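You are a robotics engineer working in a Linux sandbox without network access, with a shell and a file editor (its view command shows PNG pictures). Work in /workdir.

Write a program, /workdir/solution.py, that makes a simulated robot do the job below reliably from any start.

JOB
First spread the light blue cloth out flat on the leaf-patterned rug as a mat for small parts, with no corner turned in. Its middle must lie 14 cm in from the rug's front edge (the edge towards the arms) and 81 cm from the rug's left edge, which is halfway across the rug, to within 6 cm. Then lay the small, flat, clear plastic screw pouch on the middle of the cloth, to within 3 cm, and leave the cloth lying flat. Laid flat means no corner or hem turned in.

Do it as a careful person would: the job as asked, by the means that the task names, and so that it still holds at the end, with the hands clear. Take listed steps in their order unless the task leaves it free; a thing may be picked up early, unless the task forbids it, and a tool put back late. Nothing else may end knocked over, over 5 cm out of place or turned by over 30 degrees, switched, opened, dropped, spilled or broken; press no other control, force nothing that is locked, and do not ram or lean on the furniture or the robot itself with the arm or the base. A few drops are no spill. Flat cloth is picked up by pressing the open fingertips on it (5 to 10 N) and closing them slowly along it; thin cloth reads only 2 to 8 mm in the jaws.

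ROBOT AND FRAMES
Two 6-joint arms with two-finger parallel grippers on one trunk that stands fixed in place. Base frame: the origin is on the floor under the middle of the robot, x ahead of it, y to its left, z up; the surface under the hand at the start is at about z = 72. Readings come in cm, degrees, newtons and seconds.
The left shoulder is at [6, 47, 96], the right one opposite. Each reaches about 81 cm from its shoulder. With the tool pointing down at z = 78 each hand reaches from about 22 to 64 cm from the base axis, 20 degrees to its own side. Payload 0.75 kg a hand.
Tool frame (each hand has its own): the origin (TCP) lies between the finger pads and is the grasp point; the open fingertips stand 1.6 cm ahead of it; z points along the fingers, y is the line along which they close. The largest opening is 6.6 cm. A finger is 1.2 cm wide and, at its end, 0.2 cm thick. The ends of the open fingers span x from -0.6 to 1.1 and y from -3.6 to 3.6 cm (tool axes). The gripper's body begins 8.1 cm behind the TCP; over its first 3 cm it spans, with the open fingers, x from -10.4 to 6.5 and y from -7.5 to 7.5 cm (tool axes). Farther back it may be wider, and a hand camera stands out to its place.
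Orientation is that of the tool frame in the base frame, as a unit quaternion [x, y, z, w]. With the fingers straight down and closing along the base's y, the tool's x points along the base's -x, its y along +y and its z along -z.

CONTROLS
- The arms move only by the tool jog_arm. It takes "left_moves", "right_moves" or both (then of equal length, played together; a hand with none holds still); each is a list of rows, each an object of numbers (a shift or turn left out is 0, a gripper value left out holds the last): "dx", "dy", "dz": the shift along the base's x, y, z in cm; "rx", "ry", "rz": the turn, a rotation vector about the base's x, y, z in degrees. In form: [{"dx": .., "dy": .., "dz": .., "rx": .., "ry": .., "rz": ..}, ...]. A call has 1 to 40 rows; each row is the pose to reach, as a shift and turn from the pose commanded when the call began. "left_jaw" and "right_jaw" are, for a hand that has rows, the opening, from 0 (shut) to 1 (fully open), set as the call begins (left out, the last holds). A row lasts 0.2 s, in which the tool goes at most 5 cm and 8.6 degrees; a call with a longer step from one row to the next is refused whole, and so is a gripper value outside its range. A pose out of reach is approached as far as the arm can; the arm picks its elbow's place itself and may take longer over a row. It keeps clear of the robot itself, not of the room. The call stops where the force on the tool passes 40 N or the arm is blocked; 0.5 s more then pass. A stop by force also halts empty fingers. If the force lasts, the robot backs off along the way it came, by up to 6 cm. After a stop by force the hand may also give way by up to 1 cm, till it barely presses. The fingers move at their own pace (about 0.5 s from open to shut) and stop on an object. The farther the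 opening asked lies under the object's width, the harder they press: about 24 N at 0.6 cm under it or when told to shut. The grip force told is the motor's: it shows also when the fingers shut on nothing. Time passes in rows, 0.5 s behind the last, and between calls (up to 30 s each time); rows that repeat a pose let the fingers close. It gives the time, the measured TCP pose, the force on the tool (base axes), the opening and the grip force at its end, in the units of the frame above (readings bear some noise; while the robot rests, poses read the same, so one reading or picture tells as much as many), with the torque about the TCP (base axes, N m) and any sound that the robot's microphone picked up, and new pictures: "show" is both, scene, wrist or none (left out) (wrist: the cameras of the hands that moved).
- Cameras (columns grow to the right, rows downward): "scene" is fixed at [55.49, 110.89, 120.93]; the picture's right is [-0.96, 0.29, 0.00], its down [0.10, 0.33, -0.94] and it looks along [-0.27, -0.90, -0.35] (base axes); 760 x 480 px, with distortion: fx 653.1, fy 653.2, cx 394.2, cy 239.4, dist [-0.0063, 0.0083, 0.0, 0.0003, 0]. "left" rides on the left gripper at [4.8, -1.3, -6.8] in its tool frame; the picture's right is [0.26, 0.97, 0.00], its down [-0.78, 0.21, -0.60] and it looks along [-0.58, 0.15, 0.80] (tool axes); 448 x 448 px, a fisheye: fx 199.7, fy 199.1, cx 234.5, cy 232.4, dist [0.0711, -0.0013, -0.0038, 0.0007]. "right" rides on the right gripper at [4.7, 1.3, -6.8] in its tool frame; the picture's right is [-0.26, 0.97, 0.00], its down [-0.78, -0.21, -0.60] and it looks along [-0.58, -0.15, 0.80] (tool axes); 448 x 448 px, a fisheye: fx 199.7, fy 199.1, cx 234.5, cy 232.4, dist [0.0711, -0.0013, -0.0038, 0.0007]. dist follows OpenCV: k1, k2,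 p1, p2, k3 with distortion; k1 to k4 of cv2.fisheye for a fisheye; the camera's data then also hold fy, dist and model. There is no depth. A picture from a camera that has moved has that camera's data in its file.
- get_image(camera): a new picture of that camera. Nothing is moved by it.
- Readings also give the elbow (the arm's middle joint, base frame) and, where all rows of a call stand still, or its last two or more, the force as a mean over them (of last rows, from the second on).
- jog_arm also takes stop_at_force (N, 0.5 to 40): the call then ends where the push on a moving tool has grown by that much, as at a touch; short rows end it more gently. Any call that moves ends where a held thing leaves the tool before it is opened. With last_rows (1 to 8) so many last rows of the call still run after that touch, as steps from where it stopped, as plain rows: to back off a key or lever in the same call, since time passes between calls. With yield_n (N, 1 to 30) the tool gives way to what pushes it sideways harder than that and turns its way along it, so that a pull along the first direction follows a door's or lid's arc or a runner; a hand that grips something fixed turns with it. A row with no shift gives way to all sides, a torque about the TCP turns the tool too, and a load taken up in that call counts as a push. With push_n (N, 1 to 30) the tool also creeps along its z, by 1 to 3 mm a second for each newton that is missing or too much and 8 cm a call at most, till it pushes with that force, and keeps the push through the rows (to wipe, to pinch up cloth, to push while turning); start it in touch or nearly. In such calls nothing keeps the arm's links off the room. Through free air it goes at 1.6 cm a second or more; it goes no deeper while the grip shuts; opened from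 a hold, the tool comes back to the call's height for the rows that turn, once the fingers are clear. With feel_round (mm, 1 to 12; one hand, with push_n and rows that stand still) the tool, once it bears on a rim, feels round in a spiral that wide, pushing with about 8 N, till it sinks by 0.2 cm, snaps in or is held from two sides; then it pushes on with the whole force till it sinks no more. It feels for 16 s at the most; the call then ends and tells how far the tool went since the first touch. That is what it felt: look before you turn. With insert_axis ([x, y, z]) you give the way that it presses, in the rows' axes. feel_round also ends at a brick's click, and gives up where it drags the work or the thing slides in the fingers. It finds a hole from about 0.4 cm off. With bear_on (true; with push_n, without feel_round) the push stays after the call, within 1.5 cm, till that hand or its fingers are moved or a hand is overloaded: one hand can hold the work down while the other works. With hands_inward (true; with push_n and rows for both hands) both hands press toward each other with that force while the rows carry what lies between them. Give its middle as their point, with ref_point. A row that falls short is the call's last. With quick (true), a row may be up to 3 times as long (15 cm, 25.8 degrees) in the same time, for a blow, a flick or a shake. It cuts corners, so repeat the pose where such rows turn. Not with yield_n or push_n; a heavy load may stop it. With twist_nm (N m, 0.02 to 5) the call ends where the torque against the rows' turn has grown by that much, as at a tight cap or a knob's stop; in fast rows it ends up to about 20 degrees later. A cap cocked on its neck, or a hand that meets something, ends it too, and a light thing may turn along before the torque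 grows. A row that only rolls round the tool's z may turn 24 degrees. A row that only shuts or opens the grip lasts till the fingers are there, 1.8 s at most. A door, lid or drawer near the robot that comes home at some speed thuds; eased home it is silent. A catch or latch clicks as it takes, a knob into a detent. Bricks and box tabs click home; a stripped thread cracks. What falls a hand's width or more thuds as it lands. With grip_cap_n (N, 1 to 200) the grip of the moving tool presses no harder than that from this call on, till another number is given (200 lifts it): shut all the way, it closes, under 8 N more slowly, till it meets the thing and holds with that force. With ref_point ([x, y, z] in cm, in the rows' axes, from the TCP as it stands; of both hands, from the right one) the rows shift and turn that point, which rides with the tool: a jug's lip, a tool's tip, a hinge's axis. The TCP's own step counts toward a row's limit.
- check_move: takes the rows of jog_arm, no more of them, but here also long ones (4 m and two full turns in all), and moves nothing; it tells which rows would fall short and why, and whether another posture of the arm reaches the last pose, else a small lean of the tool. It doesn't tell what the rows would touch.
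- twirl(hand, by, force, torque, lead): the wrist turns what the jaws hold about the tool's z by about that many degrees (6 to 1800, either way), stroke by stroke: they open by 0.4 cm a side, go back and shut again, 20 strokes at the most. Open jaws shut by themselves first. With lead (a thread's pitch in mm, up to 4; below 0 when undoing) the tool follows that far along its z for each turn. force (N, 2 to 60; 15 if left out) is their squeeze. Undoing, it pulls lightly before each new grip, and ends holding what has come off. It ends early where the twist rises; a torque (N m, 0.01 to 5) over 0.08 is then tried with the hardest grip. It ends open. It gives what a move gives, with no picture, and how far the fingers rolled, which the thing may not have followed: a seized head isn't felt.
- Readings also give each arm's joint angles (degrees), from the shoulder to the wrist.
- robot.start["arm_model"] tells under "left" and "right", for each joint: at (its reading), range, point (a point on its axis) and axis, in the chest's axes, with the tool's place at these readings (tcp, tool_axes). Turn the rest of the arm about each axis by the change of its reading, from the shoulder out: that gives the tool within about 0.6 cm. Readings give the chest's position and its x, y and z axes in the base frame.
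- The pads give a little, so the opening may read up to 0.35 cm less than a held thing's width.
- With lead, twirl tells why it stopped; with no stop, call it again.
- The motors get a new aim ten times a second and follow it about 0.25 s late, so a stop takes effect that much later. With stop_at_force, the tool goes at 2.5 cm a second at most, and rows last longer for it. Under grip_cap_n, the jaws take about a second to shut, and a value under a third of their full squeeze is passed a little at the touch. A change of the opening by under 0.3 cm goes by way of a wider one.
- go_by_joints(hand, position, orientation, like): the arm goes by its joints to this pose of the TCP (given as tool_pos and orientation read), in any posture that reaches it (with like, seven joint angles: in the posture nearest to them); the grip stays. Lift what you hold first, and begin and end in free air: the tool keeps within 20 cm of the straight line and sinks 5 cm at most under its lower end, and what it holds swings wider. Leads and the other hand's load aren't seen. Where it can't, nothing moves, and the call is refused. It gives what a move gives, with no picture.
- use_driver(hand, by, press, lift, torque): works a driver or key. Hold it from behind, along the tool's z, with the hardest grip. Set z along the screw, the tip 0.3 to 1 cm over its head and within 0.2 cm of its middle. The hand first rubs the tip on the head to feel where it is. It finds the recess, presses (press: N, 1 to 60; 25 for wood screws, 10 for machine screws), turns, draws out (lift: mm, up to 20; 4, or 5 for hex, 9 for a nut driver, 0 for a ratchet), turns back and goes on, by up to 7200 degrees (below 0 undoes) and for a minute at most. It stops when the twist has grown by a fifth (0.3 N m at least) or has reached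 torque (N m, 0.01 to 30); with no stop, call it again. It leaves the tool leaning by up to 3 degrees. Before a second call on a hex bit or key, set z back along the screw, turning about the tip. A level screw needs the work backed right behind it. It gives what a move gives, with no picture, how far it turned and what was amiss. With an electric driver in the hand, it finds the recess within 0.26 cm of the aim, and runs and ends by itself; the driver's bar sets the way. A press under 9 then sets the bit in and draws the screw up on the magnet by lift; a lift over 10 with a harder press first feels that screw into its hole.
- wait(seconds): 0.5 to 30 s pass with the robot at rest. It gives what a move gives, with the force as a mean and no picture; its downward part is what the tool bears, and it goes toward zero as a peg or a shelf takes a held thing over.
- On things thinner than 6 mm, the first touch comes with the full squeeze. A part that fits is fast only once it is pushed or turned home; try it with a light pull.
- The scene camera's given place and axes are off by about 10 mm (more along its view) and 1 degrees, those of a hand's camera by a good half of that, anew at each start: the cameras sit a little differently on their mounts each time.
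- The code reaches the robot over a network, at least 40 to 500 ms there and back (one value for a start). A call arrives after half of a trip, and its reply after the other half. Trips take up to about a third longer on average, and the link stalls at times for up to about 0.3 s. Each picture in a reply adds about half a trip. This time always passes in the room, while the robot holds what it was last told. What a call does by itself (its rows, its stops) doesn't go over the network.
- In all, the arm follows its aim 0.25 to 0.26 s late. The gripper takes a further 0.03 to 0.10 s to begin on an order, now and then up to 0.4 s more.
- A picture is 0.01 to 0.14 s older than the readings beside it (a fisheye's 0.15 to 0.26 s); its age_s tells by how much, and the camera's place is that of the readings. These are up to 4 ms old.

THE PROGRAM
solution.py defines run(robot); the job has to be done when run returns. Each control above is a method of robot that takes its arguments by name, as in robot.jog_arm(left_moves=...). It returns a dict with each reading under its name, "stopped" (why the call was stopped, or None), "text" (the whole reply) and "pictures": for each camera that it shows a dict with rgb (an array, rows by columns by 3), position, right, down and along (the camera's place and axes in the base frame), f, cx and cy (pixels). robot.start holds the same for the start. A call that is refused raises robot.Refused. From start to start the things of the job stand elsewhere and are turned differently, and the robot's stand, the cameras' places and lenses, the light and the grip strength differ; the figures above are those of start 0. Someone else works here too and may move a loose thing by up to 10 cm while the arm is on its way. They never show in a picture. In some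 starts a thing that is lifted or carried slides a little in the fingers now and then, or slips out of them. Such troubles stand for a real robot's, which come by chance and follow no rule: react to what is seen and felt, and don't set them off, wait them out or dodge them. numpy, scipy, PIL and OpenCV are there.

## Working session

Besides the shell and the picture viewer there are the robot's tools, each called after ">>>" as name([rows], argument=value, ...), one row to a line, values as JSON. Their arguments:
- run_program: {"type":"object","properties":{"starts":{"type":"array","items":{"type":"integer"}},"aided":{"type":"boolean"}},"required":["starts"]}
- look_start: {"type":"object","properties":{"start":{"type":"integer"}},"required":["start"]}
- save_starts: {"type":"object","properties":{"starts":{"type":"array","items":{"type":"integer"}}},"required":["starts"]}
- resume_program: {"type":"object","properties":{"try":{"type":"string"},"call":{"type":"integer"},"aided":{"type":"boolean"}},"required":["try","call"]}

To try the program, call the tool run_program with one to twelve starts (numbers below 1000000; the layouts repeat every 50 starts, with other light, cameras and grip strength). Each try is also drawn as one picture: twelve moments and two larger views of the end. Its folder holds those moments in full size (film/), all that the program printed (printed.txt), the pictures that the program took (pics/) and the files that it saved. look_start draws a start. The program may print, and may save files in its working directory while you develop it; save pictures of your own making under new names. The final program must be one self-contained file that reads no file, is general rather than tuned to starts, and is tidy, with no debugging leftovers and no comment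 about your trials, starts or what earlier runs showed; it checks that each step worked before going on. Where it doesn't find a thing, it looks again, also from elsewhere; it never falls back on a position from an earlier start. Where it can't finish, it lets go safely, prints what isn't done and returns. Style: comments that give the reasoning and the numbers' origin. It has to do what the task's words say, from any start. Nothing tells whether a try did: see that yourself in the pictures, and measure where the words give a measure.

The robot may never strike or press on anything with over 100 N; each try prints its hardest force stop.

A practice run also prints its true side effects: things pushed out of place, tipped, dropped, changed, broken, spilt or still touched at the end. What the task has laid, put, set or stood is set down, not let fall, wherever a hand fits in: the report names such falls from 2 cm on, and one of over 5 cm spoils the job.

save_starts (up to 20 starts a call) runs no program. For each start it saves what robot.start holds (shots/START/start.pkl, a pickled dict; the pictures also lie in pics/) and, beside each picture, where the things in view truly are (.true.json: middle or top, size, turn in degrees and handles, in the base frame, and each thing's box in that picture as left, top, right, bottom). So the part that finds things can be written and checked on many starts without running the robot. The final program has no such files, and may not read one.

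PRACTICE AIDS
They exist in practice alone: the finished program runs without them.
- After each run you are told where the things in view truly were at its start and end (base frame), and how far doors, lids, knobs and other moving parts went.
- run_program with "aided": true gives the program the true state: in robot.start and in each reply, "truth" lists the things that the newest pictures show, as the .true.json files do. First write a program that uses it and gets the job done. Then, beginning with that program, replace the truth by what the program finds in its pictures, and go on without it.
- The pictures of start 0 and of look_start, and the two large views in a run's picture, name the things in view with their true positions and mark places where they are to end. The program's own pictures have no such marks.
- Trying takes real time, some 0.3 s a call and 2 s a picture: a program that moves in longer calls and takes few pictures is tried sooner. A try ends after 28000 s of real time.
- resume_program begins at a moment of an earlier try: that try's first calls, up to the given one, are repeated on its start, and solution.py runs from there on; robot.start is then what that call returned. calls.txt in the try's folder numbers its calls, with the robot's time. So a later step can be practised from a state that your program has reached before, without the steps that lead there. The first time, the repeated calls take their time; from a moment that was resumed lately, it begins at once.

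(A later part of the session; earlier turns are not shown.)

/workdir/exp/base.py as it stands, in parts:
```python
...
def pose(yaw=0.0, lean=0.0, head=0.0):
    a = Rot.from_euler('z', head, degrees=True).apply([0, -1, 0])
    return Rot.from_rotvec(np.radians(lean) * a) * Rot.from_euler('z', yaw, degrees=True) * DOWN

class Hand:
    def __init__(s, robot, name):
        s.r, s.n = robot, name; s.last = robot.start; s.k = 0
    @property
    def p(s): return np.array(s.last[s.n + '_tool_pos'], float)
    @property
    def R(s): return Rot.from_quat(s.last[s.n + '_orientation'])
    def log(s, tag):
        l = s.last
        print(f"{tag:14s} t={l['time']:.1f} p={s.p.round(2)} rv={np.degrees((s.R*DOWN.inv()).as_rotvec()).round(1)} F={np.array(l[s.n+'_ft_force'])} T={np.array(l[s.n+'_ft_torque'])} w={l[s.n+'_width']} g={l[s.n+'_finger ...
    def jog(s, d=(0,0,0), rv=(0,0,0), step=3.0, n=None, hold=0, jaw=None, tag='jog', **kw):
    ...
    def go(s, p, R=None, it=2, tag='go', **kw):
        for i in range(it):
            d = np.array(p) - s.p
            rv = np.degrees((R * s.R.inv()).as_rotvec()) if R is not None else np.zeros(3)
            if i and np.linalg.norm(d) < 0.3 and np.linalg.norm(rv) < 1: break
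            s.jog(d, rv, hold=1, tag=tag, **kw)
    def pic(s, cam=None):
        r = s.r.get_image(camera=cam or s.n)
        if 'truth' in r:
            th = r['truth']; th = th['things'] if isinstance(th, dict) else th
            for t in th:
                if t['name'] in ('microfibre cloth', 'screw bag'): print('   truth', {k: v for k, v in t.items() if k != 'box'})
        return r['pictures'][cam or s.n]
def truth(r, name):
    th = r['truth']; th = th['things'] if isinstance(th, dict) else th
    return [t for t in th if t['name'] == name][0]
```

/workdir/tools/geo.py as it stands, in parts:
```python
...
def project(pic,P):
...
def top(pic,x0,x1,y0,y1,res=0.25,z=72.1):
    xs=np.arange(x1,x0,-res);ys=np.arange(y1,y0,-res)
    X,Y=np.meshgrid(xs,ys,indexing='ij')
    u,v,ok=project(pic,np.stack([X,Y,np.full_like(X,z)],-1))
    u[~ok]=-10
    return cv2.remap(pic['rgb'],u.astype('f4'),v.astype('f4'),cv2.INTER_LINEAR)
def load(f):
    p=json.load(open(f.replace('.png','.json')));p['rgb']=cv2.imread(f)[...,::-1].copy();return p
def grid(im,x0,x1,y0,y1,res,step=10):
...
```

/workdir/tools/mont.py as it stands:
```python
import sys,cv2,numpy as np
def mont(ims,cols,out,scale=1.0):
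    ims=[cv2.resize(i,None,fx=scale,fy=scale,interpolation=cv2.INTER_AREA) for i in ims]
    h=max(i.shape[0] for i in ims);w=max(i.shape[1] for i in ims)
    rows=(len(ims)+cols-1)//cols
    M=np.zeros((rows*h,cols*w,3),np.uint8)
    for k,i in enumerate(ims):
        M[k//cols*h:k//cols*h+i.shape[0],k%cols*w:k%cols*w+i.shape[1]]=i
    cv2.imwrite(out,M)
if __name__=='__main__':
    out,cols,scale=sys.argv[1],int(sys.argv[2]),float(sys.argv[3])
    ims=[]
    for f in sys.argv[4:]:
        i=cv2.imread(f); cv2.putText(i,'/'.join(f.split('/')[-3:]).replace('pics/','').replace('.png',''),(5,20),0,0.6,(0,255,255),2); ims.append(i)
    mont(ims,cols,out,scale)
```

```bash
cd /workdir; ls runs/004_start0 runs/004_start0/pics runs/004_start0/film| head -90 | tr '\n' ' '; grep -v "screw bag'" runs/004_start0/printed.txt | cut -c1-200 | grep -v -E "^(left_|right_|chest)" | head -90
```

```text
runs/004_start0: calls.txt film film.png pics printed.txt solution.py  runs/004_start0/film: 00_0s.png 01_6s.png 02_17s.png 03_22s.png 04_27s.png 05_33s.png 06_38s.png 07_43s.png 08_48s.png 09_53s.png 10_59s.png 11_60s.png  runs/004_start0/pics: 000_left.json 000_left.png 000_right.json 000_right.png 000_scene.json 000_scene.png 003_left.json 003_left.png 007_left.json 007_left.png 010_left.json 010_left.png 013_right.json 013_right.png 015_right.json 015_right.png 019_right.json 019_right.png 022_right.json 022_right.png 026_right.json 026_right.png 029_right.json 029_right.png 031_right.json 031_right.png 037_right.json 037_right.png 038_scene.json 038_scene.png 040_right.json 040_right.png 041_scene.json 041_scene.png 043_right.json 043_right.png 044_scene.json 044_scene.png 046_right.json 046_right.png 047_scene.json 047_scene.png 049_right.json 049_right.png 055_right.json 055_right.png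 057_right.json 057_right.png 061_right.json 061_right.png 062_scene.json 062_scene.png go             t=3.0 p=[40.02 29.86 99.9 ] rv=[0.2 1.1 0.1] F=[16.2 -9.4  3.4] T=[0.27 0.32 0.02] w=6.59 g=0.0 stop=None
go             t=4.0 p=[39.94 30.04 99.98] rv=[-0.6  0.   0.1] F=[16.4 -9.2  4. ] T=[0.06 0.39 0.  ] w=6.59 g=0.0 stop=None
   truth {'name': 'microfibre cloth', 'centre': [42.2, -23.2, 72.1], 'corners': [[49.8, -30.1, 72.1], [48.7, -15.4, 72.1], [34.0, -16.2, 72.1], [35.2, -30.9, 72.2]], 'top_z': 72.2}
go             t=6.0 p=[47.32 45.14 95.76] rv=[-0.9 -0.6 -0.3] F=[-16.4  -0.1  -2.1] T=[-0.06  0.38  0.04] w=6.59 g=0.0 stop=None
go             t=7.0 p=[48.11 45.31 94.94] rv=[-0.1 -0.2  0.3] F=[-17.2   1.6  -2.3] T=[-0.09  0.39  0.01] w=6.59 g=0.0 stop=None
   truth {'name': 'microfibre cloth', 'centre': [42.2, -23.2, 72.1], 'corners': [[49.8, -30.1, 72.1], [48.7, -15.4, 72.1], [34.0, -16.2, 72.1], [35.2, -30.9, 72.2]], 'top_z': 72.2}
go             t=8.6 p=[48.59 45.05 85.55] rv=[-0.1 -0.9  0.1] F=[3.6 0.6 6.4] T=[ 0.02  0.38 -0.01] w=6.59 g=0.2 stop=None
go             t=9.6 p=[47.98 44.9  84.92] rv=[ 0.  -0.1 -0.2] F=[4.4 1.1 5.9] T=[-0.05  0.33  0.05] w=6.59 g=0.0 stop=None
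   truth {'name': 'microfibre cloth', 'centre': [42.2, -23.2, 72.1], 'corners': [[49.8, -30.1, 72.1], [48.7, -15.4, 72.1], [34.0, -16.2, 72.1], [35.2, -30.9, 72.2]], 'top_z': 72.2}
go             t=11.1 p=[ 49.89 -33.94 100.  ] rv=[-0.1 -0.1  0.1] F=[-16.8  -4.5  -5.7] T=[ 0.02 -0.34  0.  ] w=6.61 g=0.1 stop=None
   truth {'name': 'microfibre cloth', 'centre': [42.2, -23.2, 72.1], 'corners': [[49.8, -30.1, 72.1], [48.7, -15.4, 72.1], [34.0, -16.2, 72.1], [35.2, -30.9, 72.2]], 'top_z': 72.2}
go             t=13.7 p=[ 50.09 -59.92 100.12] rv=[  0.2  -0.2 -30.1] F=[-17.2   5.6  -6.2] T=[-0.08 -0.36 -0.04] w=6.61 g=0.0 stop=None
   truth {'name': 'microfibre cloth', 'centre': [42.2, -23.2, 72.1], 'corners': [[49.8, -30.1, 72.1], [48.7, -15.4, 72.1], [34.0, -16.2, 72.1], [35.2, -30.9, 72.2]], 'top_z': 72.2}
go             t=15.6 p=[ 45.21 -69.95  99.24] rv=[  0.    1.2 -59.7] F=[ 9.3 -4.6  1.8] T=[ 0.06 -0.06  0.  ] w=6.61 g=0.0 stop=None
go             t=16.6 p=[ 45.04 -70.    99.37] rv=[ -0.1   0.6 -60. ] F=[16.2 -9.5  1.8] T=[0.14 0.09 0.03] w=6.61 g=0.1 stop=None
   truth {'name': 'microfibre cloth', 'centre': [42.2, -23.2, 72.1], 'corners': [[49.8, -30.1, 72.1], [48.7, -15.4, 72.1], [34.0, -16.2, 72.1], [35.2, -30.9, 72.2]], 'top_z': 72.2}
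go             t=20.6 p=[ 42.01 -23.69  91.39] rv=[ 0.7 -1.3 -0.5] F=[-12.5  -8.5  -2. ] T=[ 0.25 -0.27 -0.07] w=6.61 g=0.1 stop=None
go             t=21.6 p=[ 42.02 -23.24  90.01] rv=[ 0.  -0.1  0. ] F=[-11.8  -8.6   1.4] T=[-0.2   0.3   0.03] w=6.61 g=0.2 stop=None
   truth {'name': 'microfibre cloth', 'centre': [42.2, -23.2, 72.1], 'corners': [[49.8, -30.1, 72.1], [48.7, -15.4, 72.1], [34.0, -16.2, 72.1], [35.2, -30.9, 72.2]], 'top_z': 72.2}
go             t=23.4 p=[ 47.97 -23.01  78.4 ] rv=[  0.3 -20.    0.2] F=[2.5 1.6 5.4] T=[-0.25  0.26 -0.14] w=6.61 g=0.0 stop=None
go             t=24.4 p=[ 47.74 -23.21  77.91] rv=[ -0.2 -20.    0.1] F=[3.7 1.7 5.2] T=[-0.26  0.3  -0.1 ] w=6.61 g=0.1 stop=None
   truth {'name': 'microfibre cloth', 'centre': [42.2, -23.2, 72.1], 'corners': [[49.8, -30.1, 72.1], [48.7, -15.4, 72.1], [34.0, -16.2, 72.1], [35.2, -30.9, 72.2]], 'top_z': 72.2}
time: 24.4
right joints allow a turn about the tool's z of: [120.0, -230.0]
touch          t=27.2 p=[ 47.51 -23.25  74.91] rv=[ -0.3 -20.    0. ] F=[ 0.8  0.2 -3.5] T=[ 0.24 -0.2   0.13] w=6.61 g=0.0 stop=stopped in row 11 (right hand): the force on the tool changed by as muc
time: 27.2
right joints allow a turn about the tool's z of: [120.0, -230.0]
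stopped in row 11 (right hand): the force on the tool changed by as much as was asked; the commanded pose now lies on the row's line, as far along as the tool got
   truth {'name': 'microfibre cloth', 'centre': [42.2, -23.2, 72.1], 'corners': [[49.8, -30.1, 72.1], [48.7, -15.4, 72.1], [34.0, -16.2, 72.1], [35.2, -30.9, 72.2]], 'top_z': 72.2}
push           t=28.9 p=[ 47.98 -23.11  74.28] rv=[ -0.1 -20.5   0.1] F=[-9.5 -5.4  7. ] T=[-0.29  0.24 -0.13] w=6.61 g=0.0 stop=None
time: 28.9
right joints allow a turn about the tool's z of: [120.0, -230.0]
   truth {'name': 'microfibre cloth', 'centre': [42.2, -23.2, 72.1], 'corners': [[49.8, -30.1, 72.1], [48.7, -15.4, 72.1], [34.0, -16.2, 72.1], [35.2, -30.9, 72.2]], 'top_z': 72.2}
close          t=30.9 p=[ 48.67 -22.88  74.01] rv=[  0.3 -21.1   0.3] F=[-11.1  -5.8  11.1] T=[-0.24  0.05 -0.02] w=4.91 g=0.1 stop=None
close          t=33.1 p=[ 48.99 -22.82  74.02] rv=[  0.5 -21.4   0.3] F=[-5.9 -1.9 11.6] T=[-0.46  0.18 -0.1 ] w=3.55 g=0.1 stop=None
close          t=34.7 p=[ 49.17 -22.86  73.99] rv=[  0.6 -21.7   0. ] F=[-1.1 -0.9 12.2] T=[-0.33  0.29 -0.15] w=1.62 g=0.1 stop=None
close          t=36.3 p=[ 49.2  -22.81  73.99] rv=[  0.7 -21.6   0. ] F=[-9.7 -6.4 13.1] T=[ 0.22 -0.2   0.13] w=0.24 g=23.7 stop=None
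   truth {'name': 'microfibre cloth', 'centre': [43.9, -22.6, 72.3], 'corners': [[52.0, -26.6, 72.1], [50.8, -17.5, 72.1], [36.2, -15.6, 72.1], [37.8, -30.2, 72.2]], 'top_z': 73.9}
   truth {'name': 'microfibre cloth', 'centre': [43.9, -22.6, 72.3], 'corners': [[52.0, -26.6, 72.1], [50.8, -17.5, 72.1], [36.2, -15.6, 72.1], [37.8, -30.2, 72.2]], 'top_z': 73.9}
lift           t=38.0 p=[ 48.5  -23.23  74.07] rv=[ -0.7 -19.3   0.2] F=[11.5  7.  -9.6] T=[ 0.26 -0.27  0.15] w=0.24 g=22.6 stop=None
   truth {'name': 'microfibre cloth', 'centre': [43.2, -22.9, 72.4], 'corners': [[51.2, -27.1, 72.1], [50.2, -18.0, 72.1], [35.7, -15.7, 72.1], [36.9, -30.3, 72.2]], 'top_z': 74.0}
   truth {'name': 'microfibre cloth', 'centre': [43.2, -22.9, 72.4], 'corners': [[51.2, -27.1, 72.1], [50.2, -18.0, 72.1], [35.7, -15.7, 72.1], [36.9, -30.3, 72.2]], 'top_z': 74.0}
drag           t=42.6 p=[ 60.36 -27.9   75.26] rv=[  0.1 -20.3   0.2] F=[-17.3  -6.2   4.4] T=[ 0.14 -0.31  0.1 ] w=0.24 g=23.3 stop=None
   truth {'name': 'microfibre cloth', 'centre': [54.8, -27.0, 72.8], 'corners': [[59.7, -32.4, 73.1], [61.9, -22.6, 72.5], [48.1, -19.3, 72.1], [48.1, -33.9, 72.2]], 'top_z': 75.1}
   truth {'name': 'microfibre cloth', 'centre': [54.9, -27.0, 72.8], 'corners': [[59.7, -32.4, 73.1], [61.9, -22.6, 72.5], [48.1, -19.3, 72.1], [48.2, -33.9, 72.2]], 'top_z': 75.1}
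drag           t=47.4 p=[ 72.02 -33.87  75.26] rv=[  0.1 -34.6  -0.1] F=[-23.1  -5.2   6.7] T=[-0.06  0.08 -0.07] w=0.24 g=23.9 stop=None
   truth {'name': 'microfibre cloth', 'centre': [67.2, -32.3, 72.9], 'corners': [[74.9, -29.0, 72.5], [61.3, -23.9, 72.5], [59.7, -38.3, 72.6], [70.7, -38.4, 73.4]], 'top_z': 75.3}
   truth {'name': 'microfibre cloth', 'centre': [67.2, -32.3, 72.9], 'corners': [[74.9, -29.0, 72.5], [61.3, -23.9, 72.5], [59.7, -38.3, 72.6], [70.7, -38.4, 73.4]], 'top_z': 75.3}
touch          t=48.8 p=[ 71.93 -33.94  74.57] rv=[  0.  -34.1   0. ] F=[-3.7 -1.1 -1.9] T=[ 0.07 -0.42  0.1 ] w=0.24 g=24.2 stop=stopped in row 3 (right hand): the force on the tool changed by as muc
   truth {'name': 'microfibre cloth', 'centre': [67.2, -32.3, 72.9], 'corners': [[74.8, -29.0, 72.5], [61.3, -23.9, 72.5], [59.7, -38.3, 72.6], [70.7, -38.4, 73.3]], 'top_z': 74.6}
open           t=50.3 p=[ 71.9  -33.94  74.56] rv=[  0.1 -33.8   0. ] F=[ 0.8  1.1 -2.1] T=[ 0.06 -0.33  0.09] w=1.63 g=0.1 stop=None
open           t=51.6 p=[ 71.91 -33.96  74.58] rv=[  0.  -34.    0.1] F=[ 9.6  2.5 -1.7] T=[-0.02  0.29 -0.13] w=3.32 g=0.1 stop=None
open           t=52.8 p=[ 71.89 -33.92  74.58] rv=[  0.1 -33.8   0.2] F=[ 0.6  0.1 -2.9] T=[ 0.03 -0.34  0.09] w=4.94 g=0.0 stop=None
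open           t=54.2 p=[ 71.91 -34.03  74.6 ] rv=[ -0.2 -34.    0. ] F=[14.1  3.8 -2.4] T=[-0.04  0.3  -0.09] w=6.57 g=0.1 stop=None
   truth {'name': 'microfibre cloth', 'centre': [67.5, -33.4, 72.7], 'corners': [[75.9, -28.6, 72.5], [61.9, -24.4, 72.5], [59.0, -38.9, 72.6], [69.8, -41.1, 73.1]], 'top_z': 73.8}
up             t=56.0 p=[ 70.94 -34.34  78.25] rv=[ -0.5 -33.2  -0.3] F=[24.6  5.5 -9.4] T=[ 0.08 -0.34  0.07] w=6.57 g=0.0 stop=None
   truth {'name': 'microfibre cloth', 'centre': [67.5, -33.5, 72.7], 'corners': [[75.9, -28.6, 72.5], [61.9, -24.4, 72.5], [58.9, -38.9, 72.6], [70.1, -41.2, 73.0]], 'top_z': 73.9}
go             t=58.4 p=[ 58.36 -33.85  92.65] rv=[ 0.1  0.5 -0.1] F=[-0.8  0.4 -7.1] T=[ 0.15 -0.37  0.01] w=6.57 g=0.1 stop=None
go             t=59.3 p=[ 58.16 -33.96  92.24] rv=[ 0.   0.1 -0.1] F=[26.4  6.7  1.7] T=[0.   0.37 0.02] w=6.57 g=0.2 stop=None
   truth {'name': 'microfibre cloth', 'centre': [67.5, -33.5, 72.7], 'corners': [[75.9, -28.6, 72.5], [61.9, -24.4, 72.5], [58.9, -38.9, 72.6], [70.1, -41.2, 73.0]], 'top_z': 73.9}
   truth {'name': 'microfibre cloth', 'centre': [67.5, -33.5, 72.7], 'corners': [[75.9, -28.6, 72.5], [61.9, -24.4, 72.5], [58.9, -38.9, 72.6], [70.1, -41.2, 73.0]], 'top_z': 73.9}
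```

View /workdir/runs/004_start0/film.png

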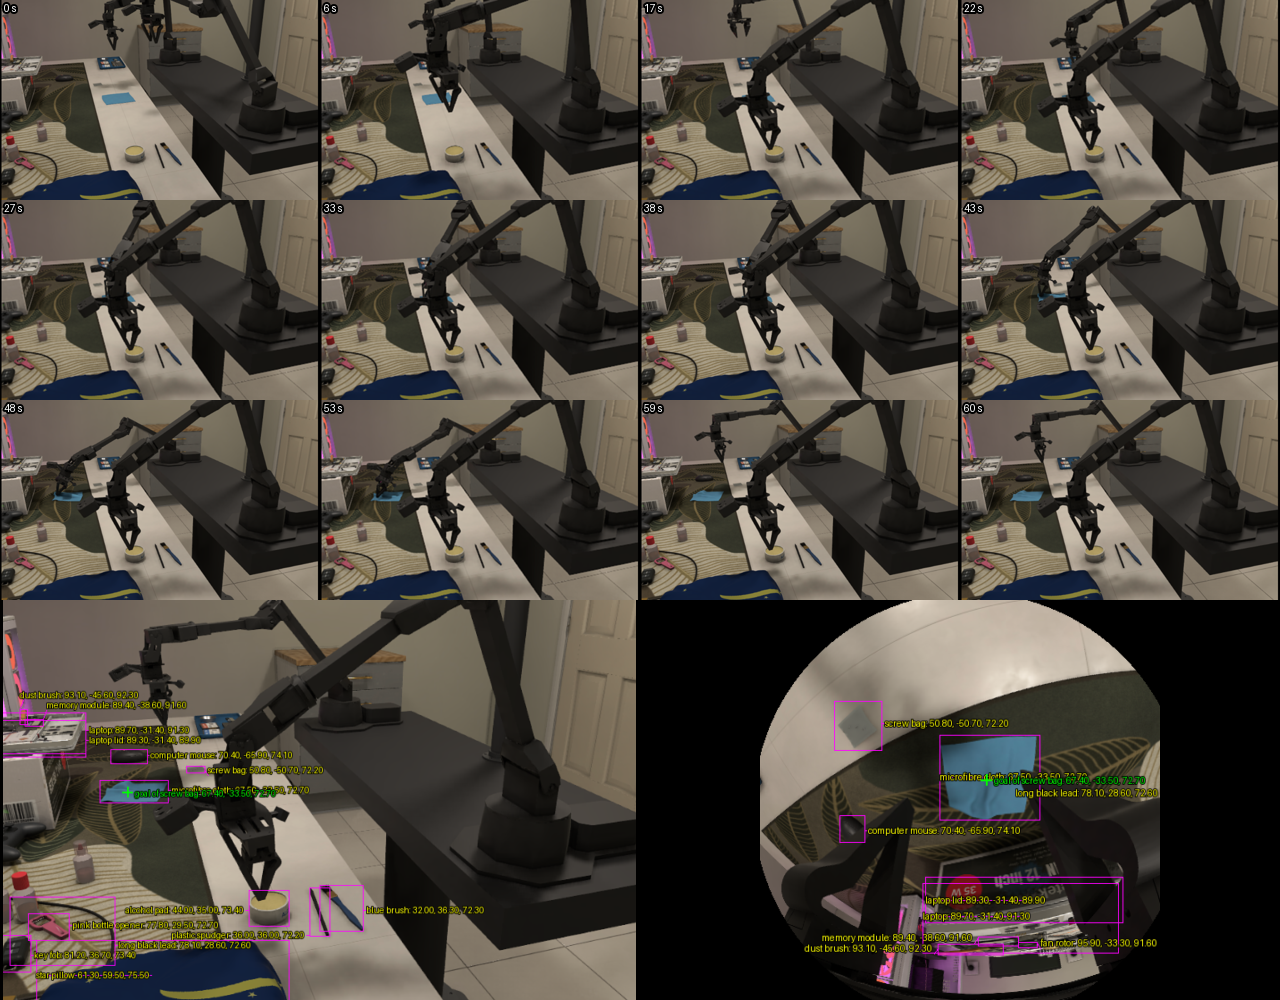

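```bash
cd /workdir; P=runs/004_start0/pics; python3 tools/mont.py view/a.png 4 1.0 $P/0{26,31,37,40,43,46,49,55,57,61}_right.png $P/007_left.png $P/019_right.png
```

```text
(no output)
```

View /workdir/view/a.png

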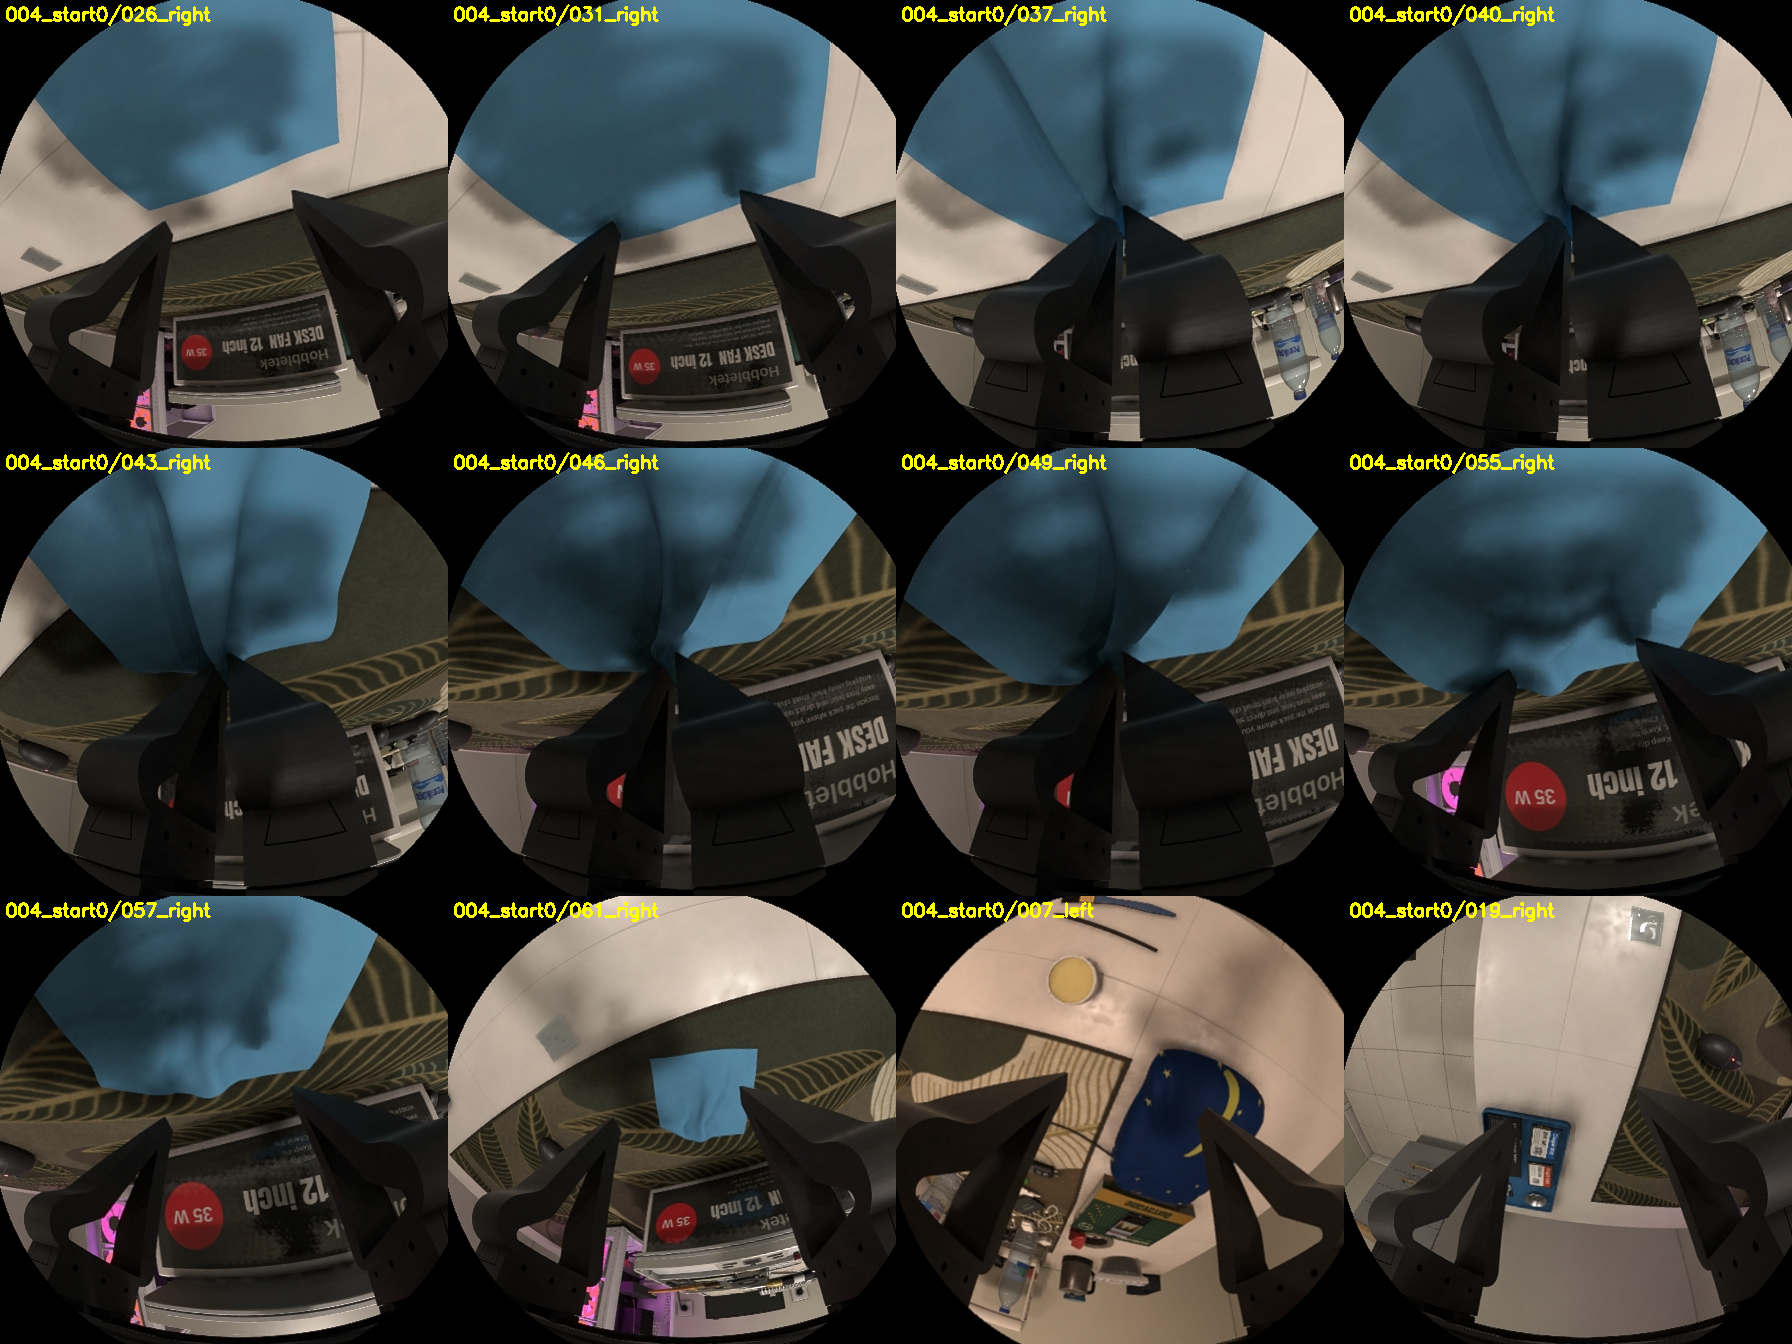

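```bash
cd /workdir; cat > tools/t2.py <<'E'
import sys;sys.path.insert(0,'tools')
from geo import *
from scipy.optimize import least_squares
from scipy.spatial.transform import Rotation as Rot
def blue(rgb):
    f=cv2.GaussianBlur(rgb.astype('f4'),(0,0),0.6);return (f[...,2]-f[...,0])/(f[...,2]+f[...,0]+15)
def adj(p,x):
    q=dict(p);R=Rot.from_rotvec(np.radians(x[:3]))
    for k in('right','down','along'):q[k]=R.apply(p[k])
    q['position']=np.array(p['position'])+x[3:6];return q
def corners(p,C):
    u,v,_=project(p,C.mean(0))
    m=(blue(p['rgb'])>0.17).astype('u1');n,l=cv2.connectedComponents(m);k=l[int(v),int(u)]
    if k==0:return None
    c=max(cv2.findContours(cv2.resize((l==k).astype('u1')*255,None,fx=4,fy=4,interpolation=cv2.INTER_LINEAR)//128,cv2.RETR_EXTERNAL,cv2.CHAIN_APPROX_NONE)[0],key=len)[:,0]/4-0.375
    U,V,_=project(p,C);P=np.c_[U,V];out=[]
    for i in range(4):
        a=P[(i+1)%4]-P[i];b=P[i-1]-P[i];d=-(a/np.linalg.norm(a)+b/np.linalg.norm(b))
        out.append(c[np.argmax(c@d)])
    return np.array(out)
def fit(p,C):
    q=corners(p,C)
    if q is None:return None
    def f(x):
        u,v,_=project(adj(p,x),C);return np.r_[(u-q[:,0])/0.7,(v-q[:,1])/0.7,x[3:]/0.8]
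    r=least_squares(f,np.zeros(6));return r.x,np.sqrt(np.mean(r.fun[:8]**2))
if __name__=='__main__':
  for s in range(0,40):
    p=load(f'shots/{s}/pics/000_right.png');T=json.load(open(f'shots/{s}/pics/000_right.true.json'))['things'][0]
    r=fit(p,np.array(T['corners']))
    if r and r[1]<1.5:print(s,r[0].round(1),round(r[1],2))
  C=np.array([[49.8, -30.1, 72.1], [48.7, -15.4, 72.1], [34.0, -16.2, 72.1], [35.2, -30.9, 72.2]])
  for k in('000','013','022'):print(k,fit(load(f'runs/004_start0/pics/{k}_right.png'),C))
E
python3 tools/t2.py
```

```text
0 [ 0.6  0.1 -3.2 -0.6 -0.2  0.9] 0.5
1 [-4.4  0.1  1.3  0.7 -1.5  0.8] 1.35
2 [ 5.2  1.1 -2.7 -0.  -0.6  1.8] 0.32
3 [-1.   0.7  2.2  0.1 -1.3  1.1] 0.28
4 [-0.6  1.5 -1.1 -0.1 -0.6  1. ] 0.21
5 [ 1.5  0.6 -3.2  0.2 -0.6 -0.4] 0.5
6 [ 0.   0.9 -2.3 -0.1 -0.7  0.7] 0.22
7 [ 2.9 -0.5  2.6 -0.5 -0.7  0.9] 0.68
8 [ 2.5  0.9 -0.  -0.8 -0.4  1.5] 0.58
9 [-0.1  0.1 -0.5  0.3 -0.3  0.6] 0.66
10 [ 2.1 -0.  -3.2 -0.3 -0.5  0.9] 0.26
11 [-3.4 -1.2 -2.8 -0.9 -0.6  1.8] 0.56
12 [-0.6 -1.4  2.8 -0.4 -0.4  0.8] 0.23
13 [ 3.2  0.7 -5.7 -0.2  0.4  0.4] 0.41
14 [ 2.5  0.7 -3.  -0.4 -0.1  0.8] 0.36
15 [-0.1 -2.2  1.9  0.1 -0.4  0.1] 0.21
16 [-3.1 -1.5  5.8 -0.1 -0.9  1.8] 0.54
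17 [-1.6 -2.3  2.4  0.   0.4  0.9] 1.27
18 [ 3.7  0.9 -0.1 -0.7 -1.2  1.4] 0.42
19 [-0.2 -1.5 -1.8 -0.2 -0.4 -0.2] 0.68
20 [ 2.9 -1.4 -2.2 -1.  -0.5 -0.9] 0.68
21 [ 2.2 -1.1 -2.2 -0.4 -0.3  0.3] 0.48
22 [ 0.3  1.1  1.  -0.3 -0.3  0.7] 0.23
23 [ 3.9  1.5  0.2 -0.4 -0.3  1.8] 0.34
24 [ 1.9 -1.6  4.1 -0.9 -0.7  2.8] 0.75
25 [ 2.6 -0.6 -2.9 -1.  -0.1  1.4] 0.42
26 [ 0.3 -0.8  2.  -0.2 -0.4  0.4] 0.13
27 [ 1.5 -0.4  1.8 -0.4 -0.9  1.5] 0.27
28 [-4.  -5.1  6.2 -0.7 -0.1 -0.2] 0.38
29 [-0.7 -0.2  2.4 -0.4 -0.2  0.9] 0.4
30 [-1.1 -2.8  2.9 -0.3 -0.4  1.2] 0.29
31 [ 2.8 -2.5 -0.6  0.2 -0.2  0. ] 0.17
32 [ 1.6  1.3 -1.9 -0.1 -0.7  1.1] 0.43
33 [ 7.  -0.7 -6.5 -0.3 -0.5  1.2] 0.27
34 [ 0.6 -3.7 -1.2 -1.1 -0.5  2.2] 0.5
35 [ 0.2 -0.   0.6 -0.4 -0.   0.6] 0.54
36 [ 0.2  0.5  3.  -0.1 -0.4  1.5] 0.22
38 [ 4.1 -1.6 -5.7 -0.7  0.3  1.1] 0.73
39 [ 4.9 -1.7  1.4 -0.4 -0.8  1. ] 0.32
000 (array([ 0.62090548,  0.12565939, -3.23930142, -0.6441261 , -0.16368664,
        0.88478328]), np.float64(0.5033542682424476))
013 (array([ 0.23191079,  0.42064927, -3.23229487, -0.20831803,  0.08426168,
        1.00511482]), np.float64(0.47642842749223024))
022 (array([-0.11800778,  0.89050029, -2.93736995, -0.14720728,  0.63269225,
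        0.92775309]), np.float64(0.311749658558665))
```

```bash
cd /workdir; python3 - <<'E'
s=open('exp/base.py').read()
s=s.replace("class Hand:","LOG = open('log.txt', 'w', buffering=1)\nSHOTS = []\ndef log(*a): print(*a, file=LOG)\ndef dump(): pickle.dump(SHOTS, open('shots.pkl', 'wb'))\nclass Hand:")
s=s.replace('        print(f"{tag','        log(f"{tag').replace("stop={l['stopped']}","stop={(l['stopped'] or '')[:40]}")
a=s.index("        if 'truth' in r:");b=s.index("        return r['pictures']")
s=s[:a]+"""        s.seen = r
        SHOTS.append(dict(r, cam=cam or s.n, hand=s.n))
        if 'truth' in r:
            for t in r['truth']:
                if t['name'] == 'microfibre cloth':
                    c = np.array(t['corners']); log('   cloth', t['centre'], 'top', t['top_z'], 'sides', np.linalg.norm(c - np.roll(c, 1, 0), axis=1).round(1), 'z', c[:, 2])
"""+s[b:]
open('exp/base.py','w').write(s)
E
cat > exp/e2.py <<'E'
def run(robot):
    H = Hand(robot, 'right')
    c = np.array(truth(robot.start, 'microfibre cloth')['centre']); x, y = c[:2]
    for p, R in [((x, y-10, 95), pose()), ((x+12, y-10, 95), pose()), ((x+12, y+8, 90), pose()), ((x, y+8, 86), pose()),
                 ((x+4, y, 82), pose()), ((x+6, y-20, 86), pose()), ((x+6, y-20, 86), pose(45)), ((x+6, y-20, 86), pose(90)),
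                 ((x+8, y, 86), pose(-45)), ((x+8, y+5, 86), pose(-90)), ((x+8, y, 86), pose(0, 20)), ((x+8, y, 80), pose(0, 20)),
                 ((x+20, y-10, 88), pose(0, 20)), ((x+27, y-10, 82), pose(0, 30)), ((x-4, y-30, 88), pose(30)), ((x, y-10, 95), pose())]:
        H.go(p, R, it=1); H.pic()
    dump()
E
cat exp/base.py exp/e2.py > solution.py
```

```text
(no output)
```

>>> run_program(starts=[33,28,13], aided=true)

```text
start 33: the program ran to its end; ended at 41 s after 32 calls; force stops 0; side effects: none; picture: runs/005_start33/film.png
truly, at the start (base frame, cm): microfibre cloth middle [37.2, -23.2, 72.1]; rug front top [61.0, -22.0, 72.4], turned -90.0 degrees; screw bag middle [31.5, -51.9, 72.2], turned -146.0 degrees; dropper cap middle [69.3, 13.8, 78.9], turned 0.0 degrees; alcohol pad middle [39.0, 35.0, 73.4], turned -90.0 degrees; computer mouse middle [65.4, -65.9, 74.1], turned -94.0 degrees; oil bottle middle [69.3, 13.8, 75.5], turned 0.0 degrees; blue brush middle [27.0, 36.3, 72.3], turned -82.0 degrees; plastic spudger middle [31.0, 36.0, 72.2], turned -94.0 degrees; memory module middle [84.4, -38.5, 91.6], turned -88.0 degrees; laptop lid middle [84.3, -31.3, 89.9], turned to -0.0 degrees (shut 0.0, open 130.0)
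truly, at the end (base frame, cm): microfibre cloth middle [37.2, -23.2, 72.1]; rug front top [61.0, -22.0, 72.4], turned -90.0 degrees; screw bag middle [31.5, -51.9, 72.2], turned -146.0 degrees; dropper cap middle [69.3, 13.8, 78.9], turned 0.0 degrees; alcohol pad middle [39.0, 35.0, 73.4], turned -90.0 degrees; oil bottle middle [69.3, 13.8, 75.5], turned 0.0 degrees; blue brush middle [27.0, 36.3, 72.3], turned -82.0 degrees; plastic spudger middle [31.0, 36.0, 72.2], turned -94.0 degrees
truly, parts that move: laptop lid turns from 0 (shut) to 130 (open) degrees: -0 at the start, -0 to -0 on the way, -0 at the end; fan rotor turns from 0 (shut) to 360 (open) degrees: -0 at the start, -0 to -0 on the way, -0 at the end; near controller right stick turns from -22 (shut) to 22 (open) degrees: -0 at the start, -0 to -0 on the way, -0 at the end; near controller left stick turns from -22 (shut) to 22 (open) degrees: -0 at the start, -0 to -0 on the way, -0 at the end

start 28: the program ran to its end; ended at 48 s after 32 calls; force stops 0; side effects: none; picture: runs/005_start28/film.png
truly, at the start (base frame, cm): microfibre cloth middle [37.2, -18.2, 72.1]; rug front top [61.0, -17.0, 72.4], turned -90.0 degrees; screw bag middle [46.6, -42.9, 72.2], turned -57.0 degrees; alcohol pad middle [39.0, 40.0, 73.4], turned -90.0 degrees; dropper cap middle [69.3, 18.8, 78.9], turned 0.0 degrees; blue brush middle [27.0, 41.3, 72.3], turned -82.0 degrees; plastic spudger middle [31.0, 41.0, 72.2], turned -94.0 degrees; oil bottle middle [69.3, 18.8, 75.5], turned 0.0 degrees
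truly, at the end (base frame, cm): microfibre cloth middle [37.2, -18.2, 72.1]; rug front top [61.0, -17.0, 72.4], turned -90.0 degrees; screw bag middle [46.6, -42.9, 72.2], turned -57.0 degrees; alcohol pad middle [39.0, 40.0, 73.4], turned -90.0 degrees; dropper cap middle [69.3, 18.8, 78.9], turned 0.0 degrees; blue brush middle [27.0, 41.3, 72.3], turned -82.0 degrees; plastic spudger middle [31.0, 41.0, 72.2], turned -94.0 degrees; oil bottle middle [69.3, 18.8, 75.5], turned 0.0 degrees
truly, parts that move: laptop lid turns from 0 (shut) to 130 (open) degrees: -0 at the start, -0 to -0 on the way, -0 at the end; fan rotor turns from 0 (shut) to 360 (open) degrees: -0 at the start, -0 to -0 on the way, -0 at the end; near controller right stick turns from -22 (shut) to 22 (open) degrees: -0 at the start, -0 to -0 on the way, -0 at the end; near controller left stick turns from -22 (shut) to 22 (open) degrees: -0 at the start, -0 to -0 on the way, -0 at the end

start 13: the program ran to its end; ended at 51 s after 32 calls; force stops 0; side effects: none; picture: runs/005_start13/film.png
truly, at the start (base frame, cm): microfibre cloth middle [42.2, -18.2, 72.1]; rug front top [66.0, -17.0, 72.4], turned -90.0 degrees; screw bag middle [51.0, -58.4, 72.2], turned -171.0 degrees; alcohol pad middle [44.0, 40.0, 73.4], turned -90.0 degrees; blue brush middle [32.0, 41.3, 72.3], turned -82.0 degrees; plastic spudger middle [36.0, 41.0, 72.2], turned -94.0 degrees
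truly, at the end (base frame, cm): microfibre cloth middle [42.2, -18.2, 72.1]; rug front top [66.0, -17.0, 72.4], turned -90.0 degrees; screw bag middle [51.0, -58.4, 72.2], turned -171.0 degrees; alcohol pad middle [44.0, 40.0, 73.4], turned -90.0 degrees; blue brush middle [32.0, 41.3, 72.3], turned -82.0 degrees; plastic spudger middle [36.0, 41.0, 72.2], turned -94.0 degrees
truly, parts that move: laptop lid turns from 0 (shut) to 130 (open) degrees: -0 at the start, -0 to -0 on the way, -0 at the end; fan rotor turns from 0 (shut) to 360 (open) degrees: -0 at the start, -0 to -0 on the way, -0 at the end; near controller right stick turns from -22 (shut) to 22 (open) degrees: -0 at the start, -0 to -0 on the way, -0 at the end; near controller left stick turns from -22 (shut) to 22 (open) degrees: -0 at the start, -0 to -0 on the way, -0 at the end
```

```bash
cd /workdir; ls runs/005_start33; cat > tools/t3.py <<'E'
import sys;sys.path.insert(0,'tools')
from geo import *;from mont import mont
S=pickle.load(open('runs/005_start33/shots.pkl','rb'))
B=(15,85,-70,15)
mont([grid(top(s['pictures']['right'],*B,0.2),*B,0.2) for s in S],4,'view/a.png')
E
python3 tools/t3.py
```

```text
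calls.txt
film
film.png
log.txt
pics
printed.txt
shots.pkl
solution.py
```

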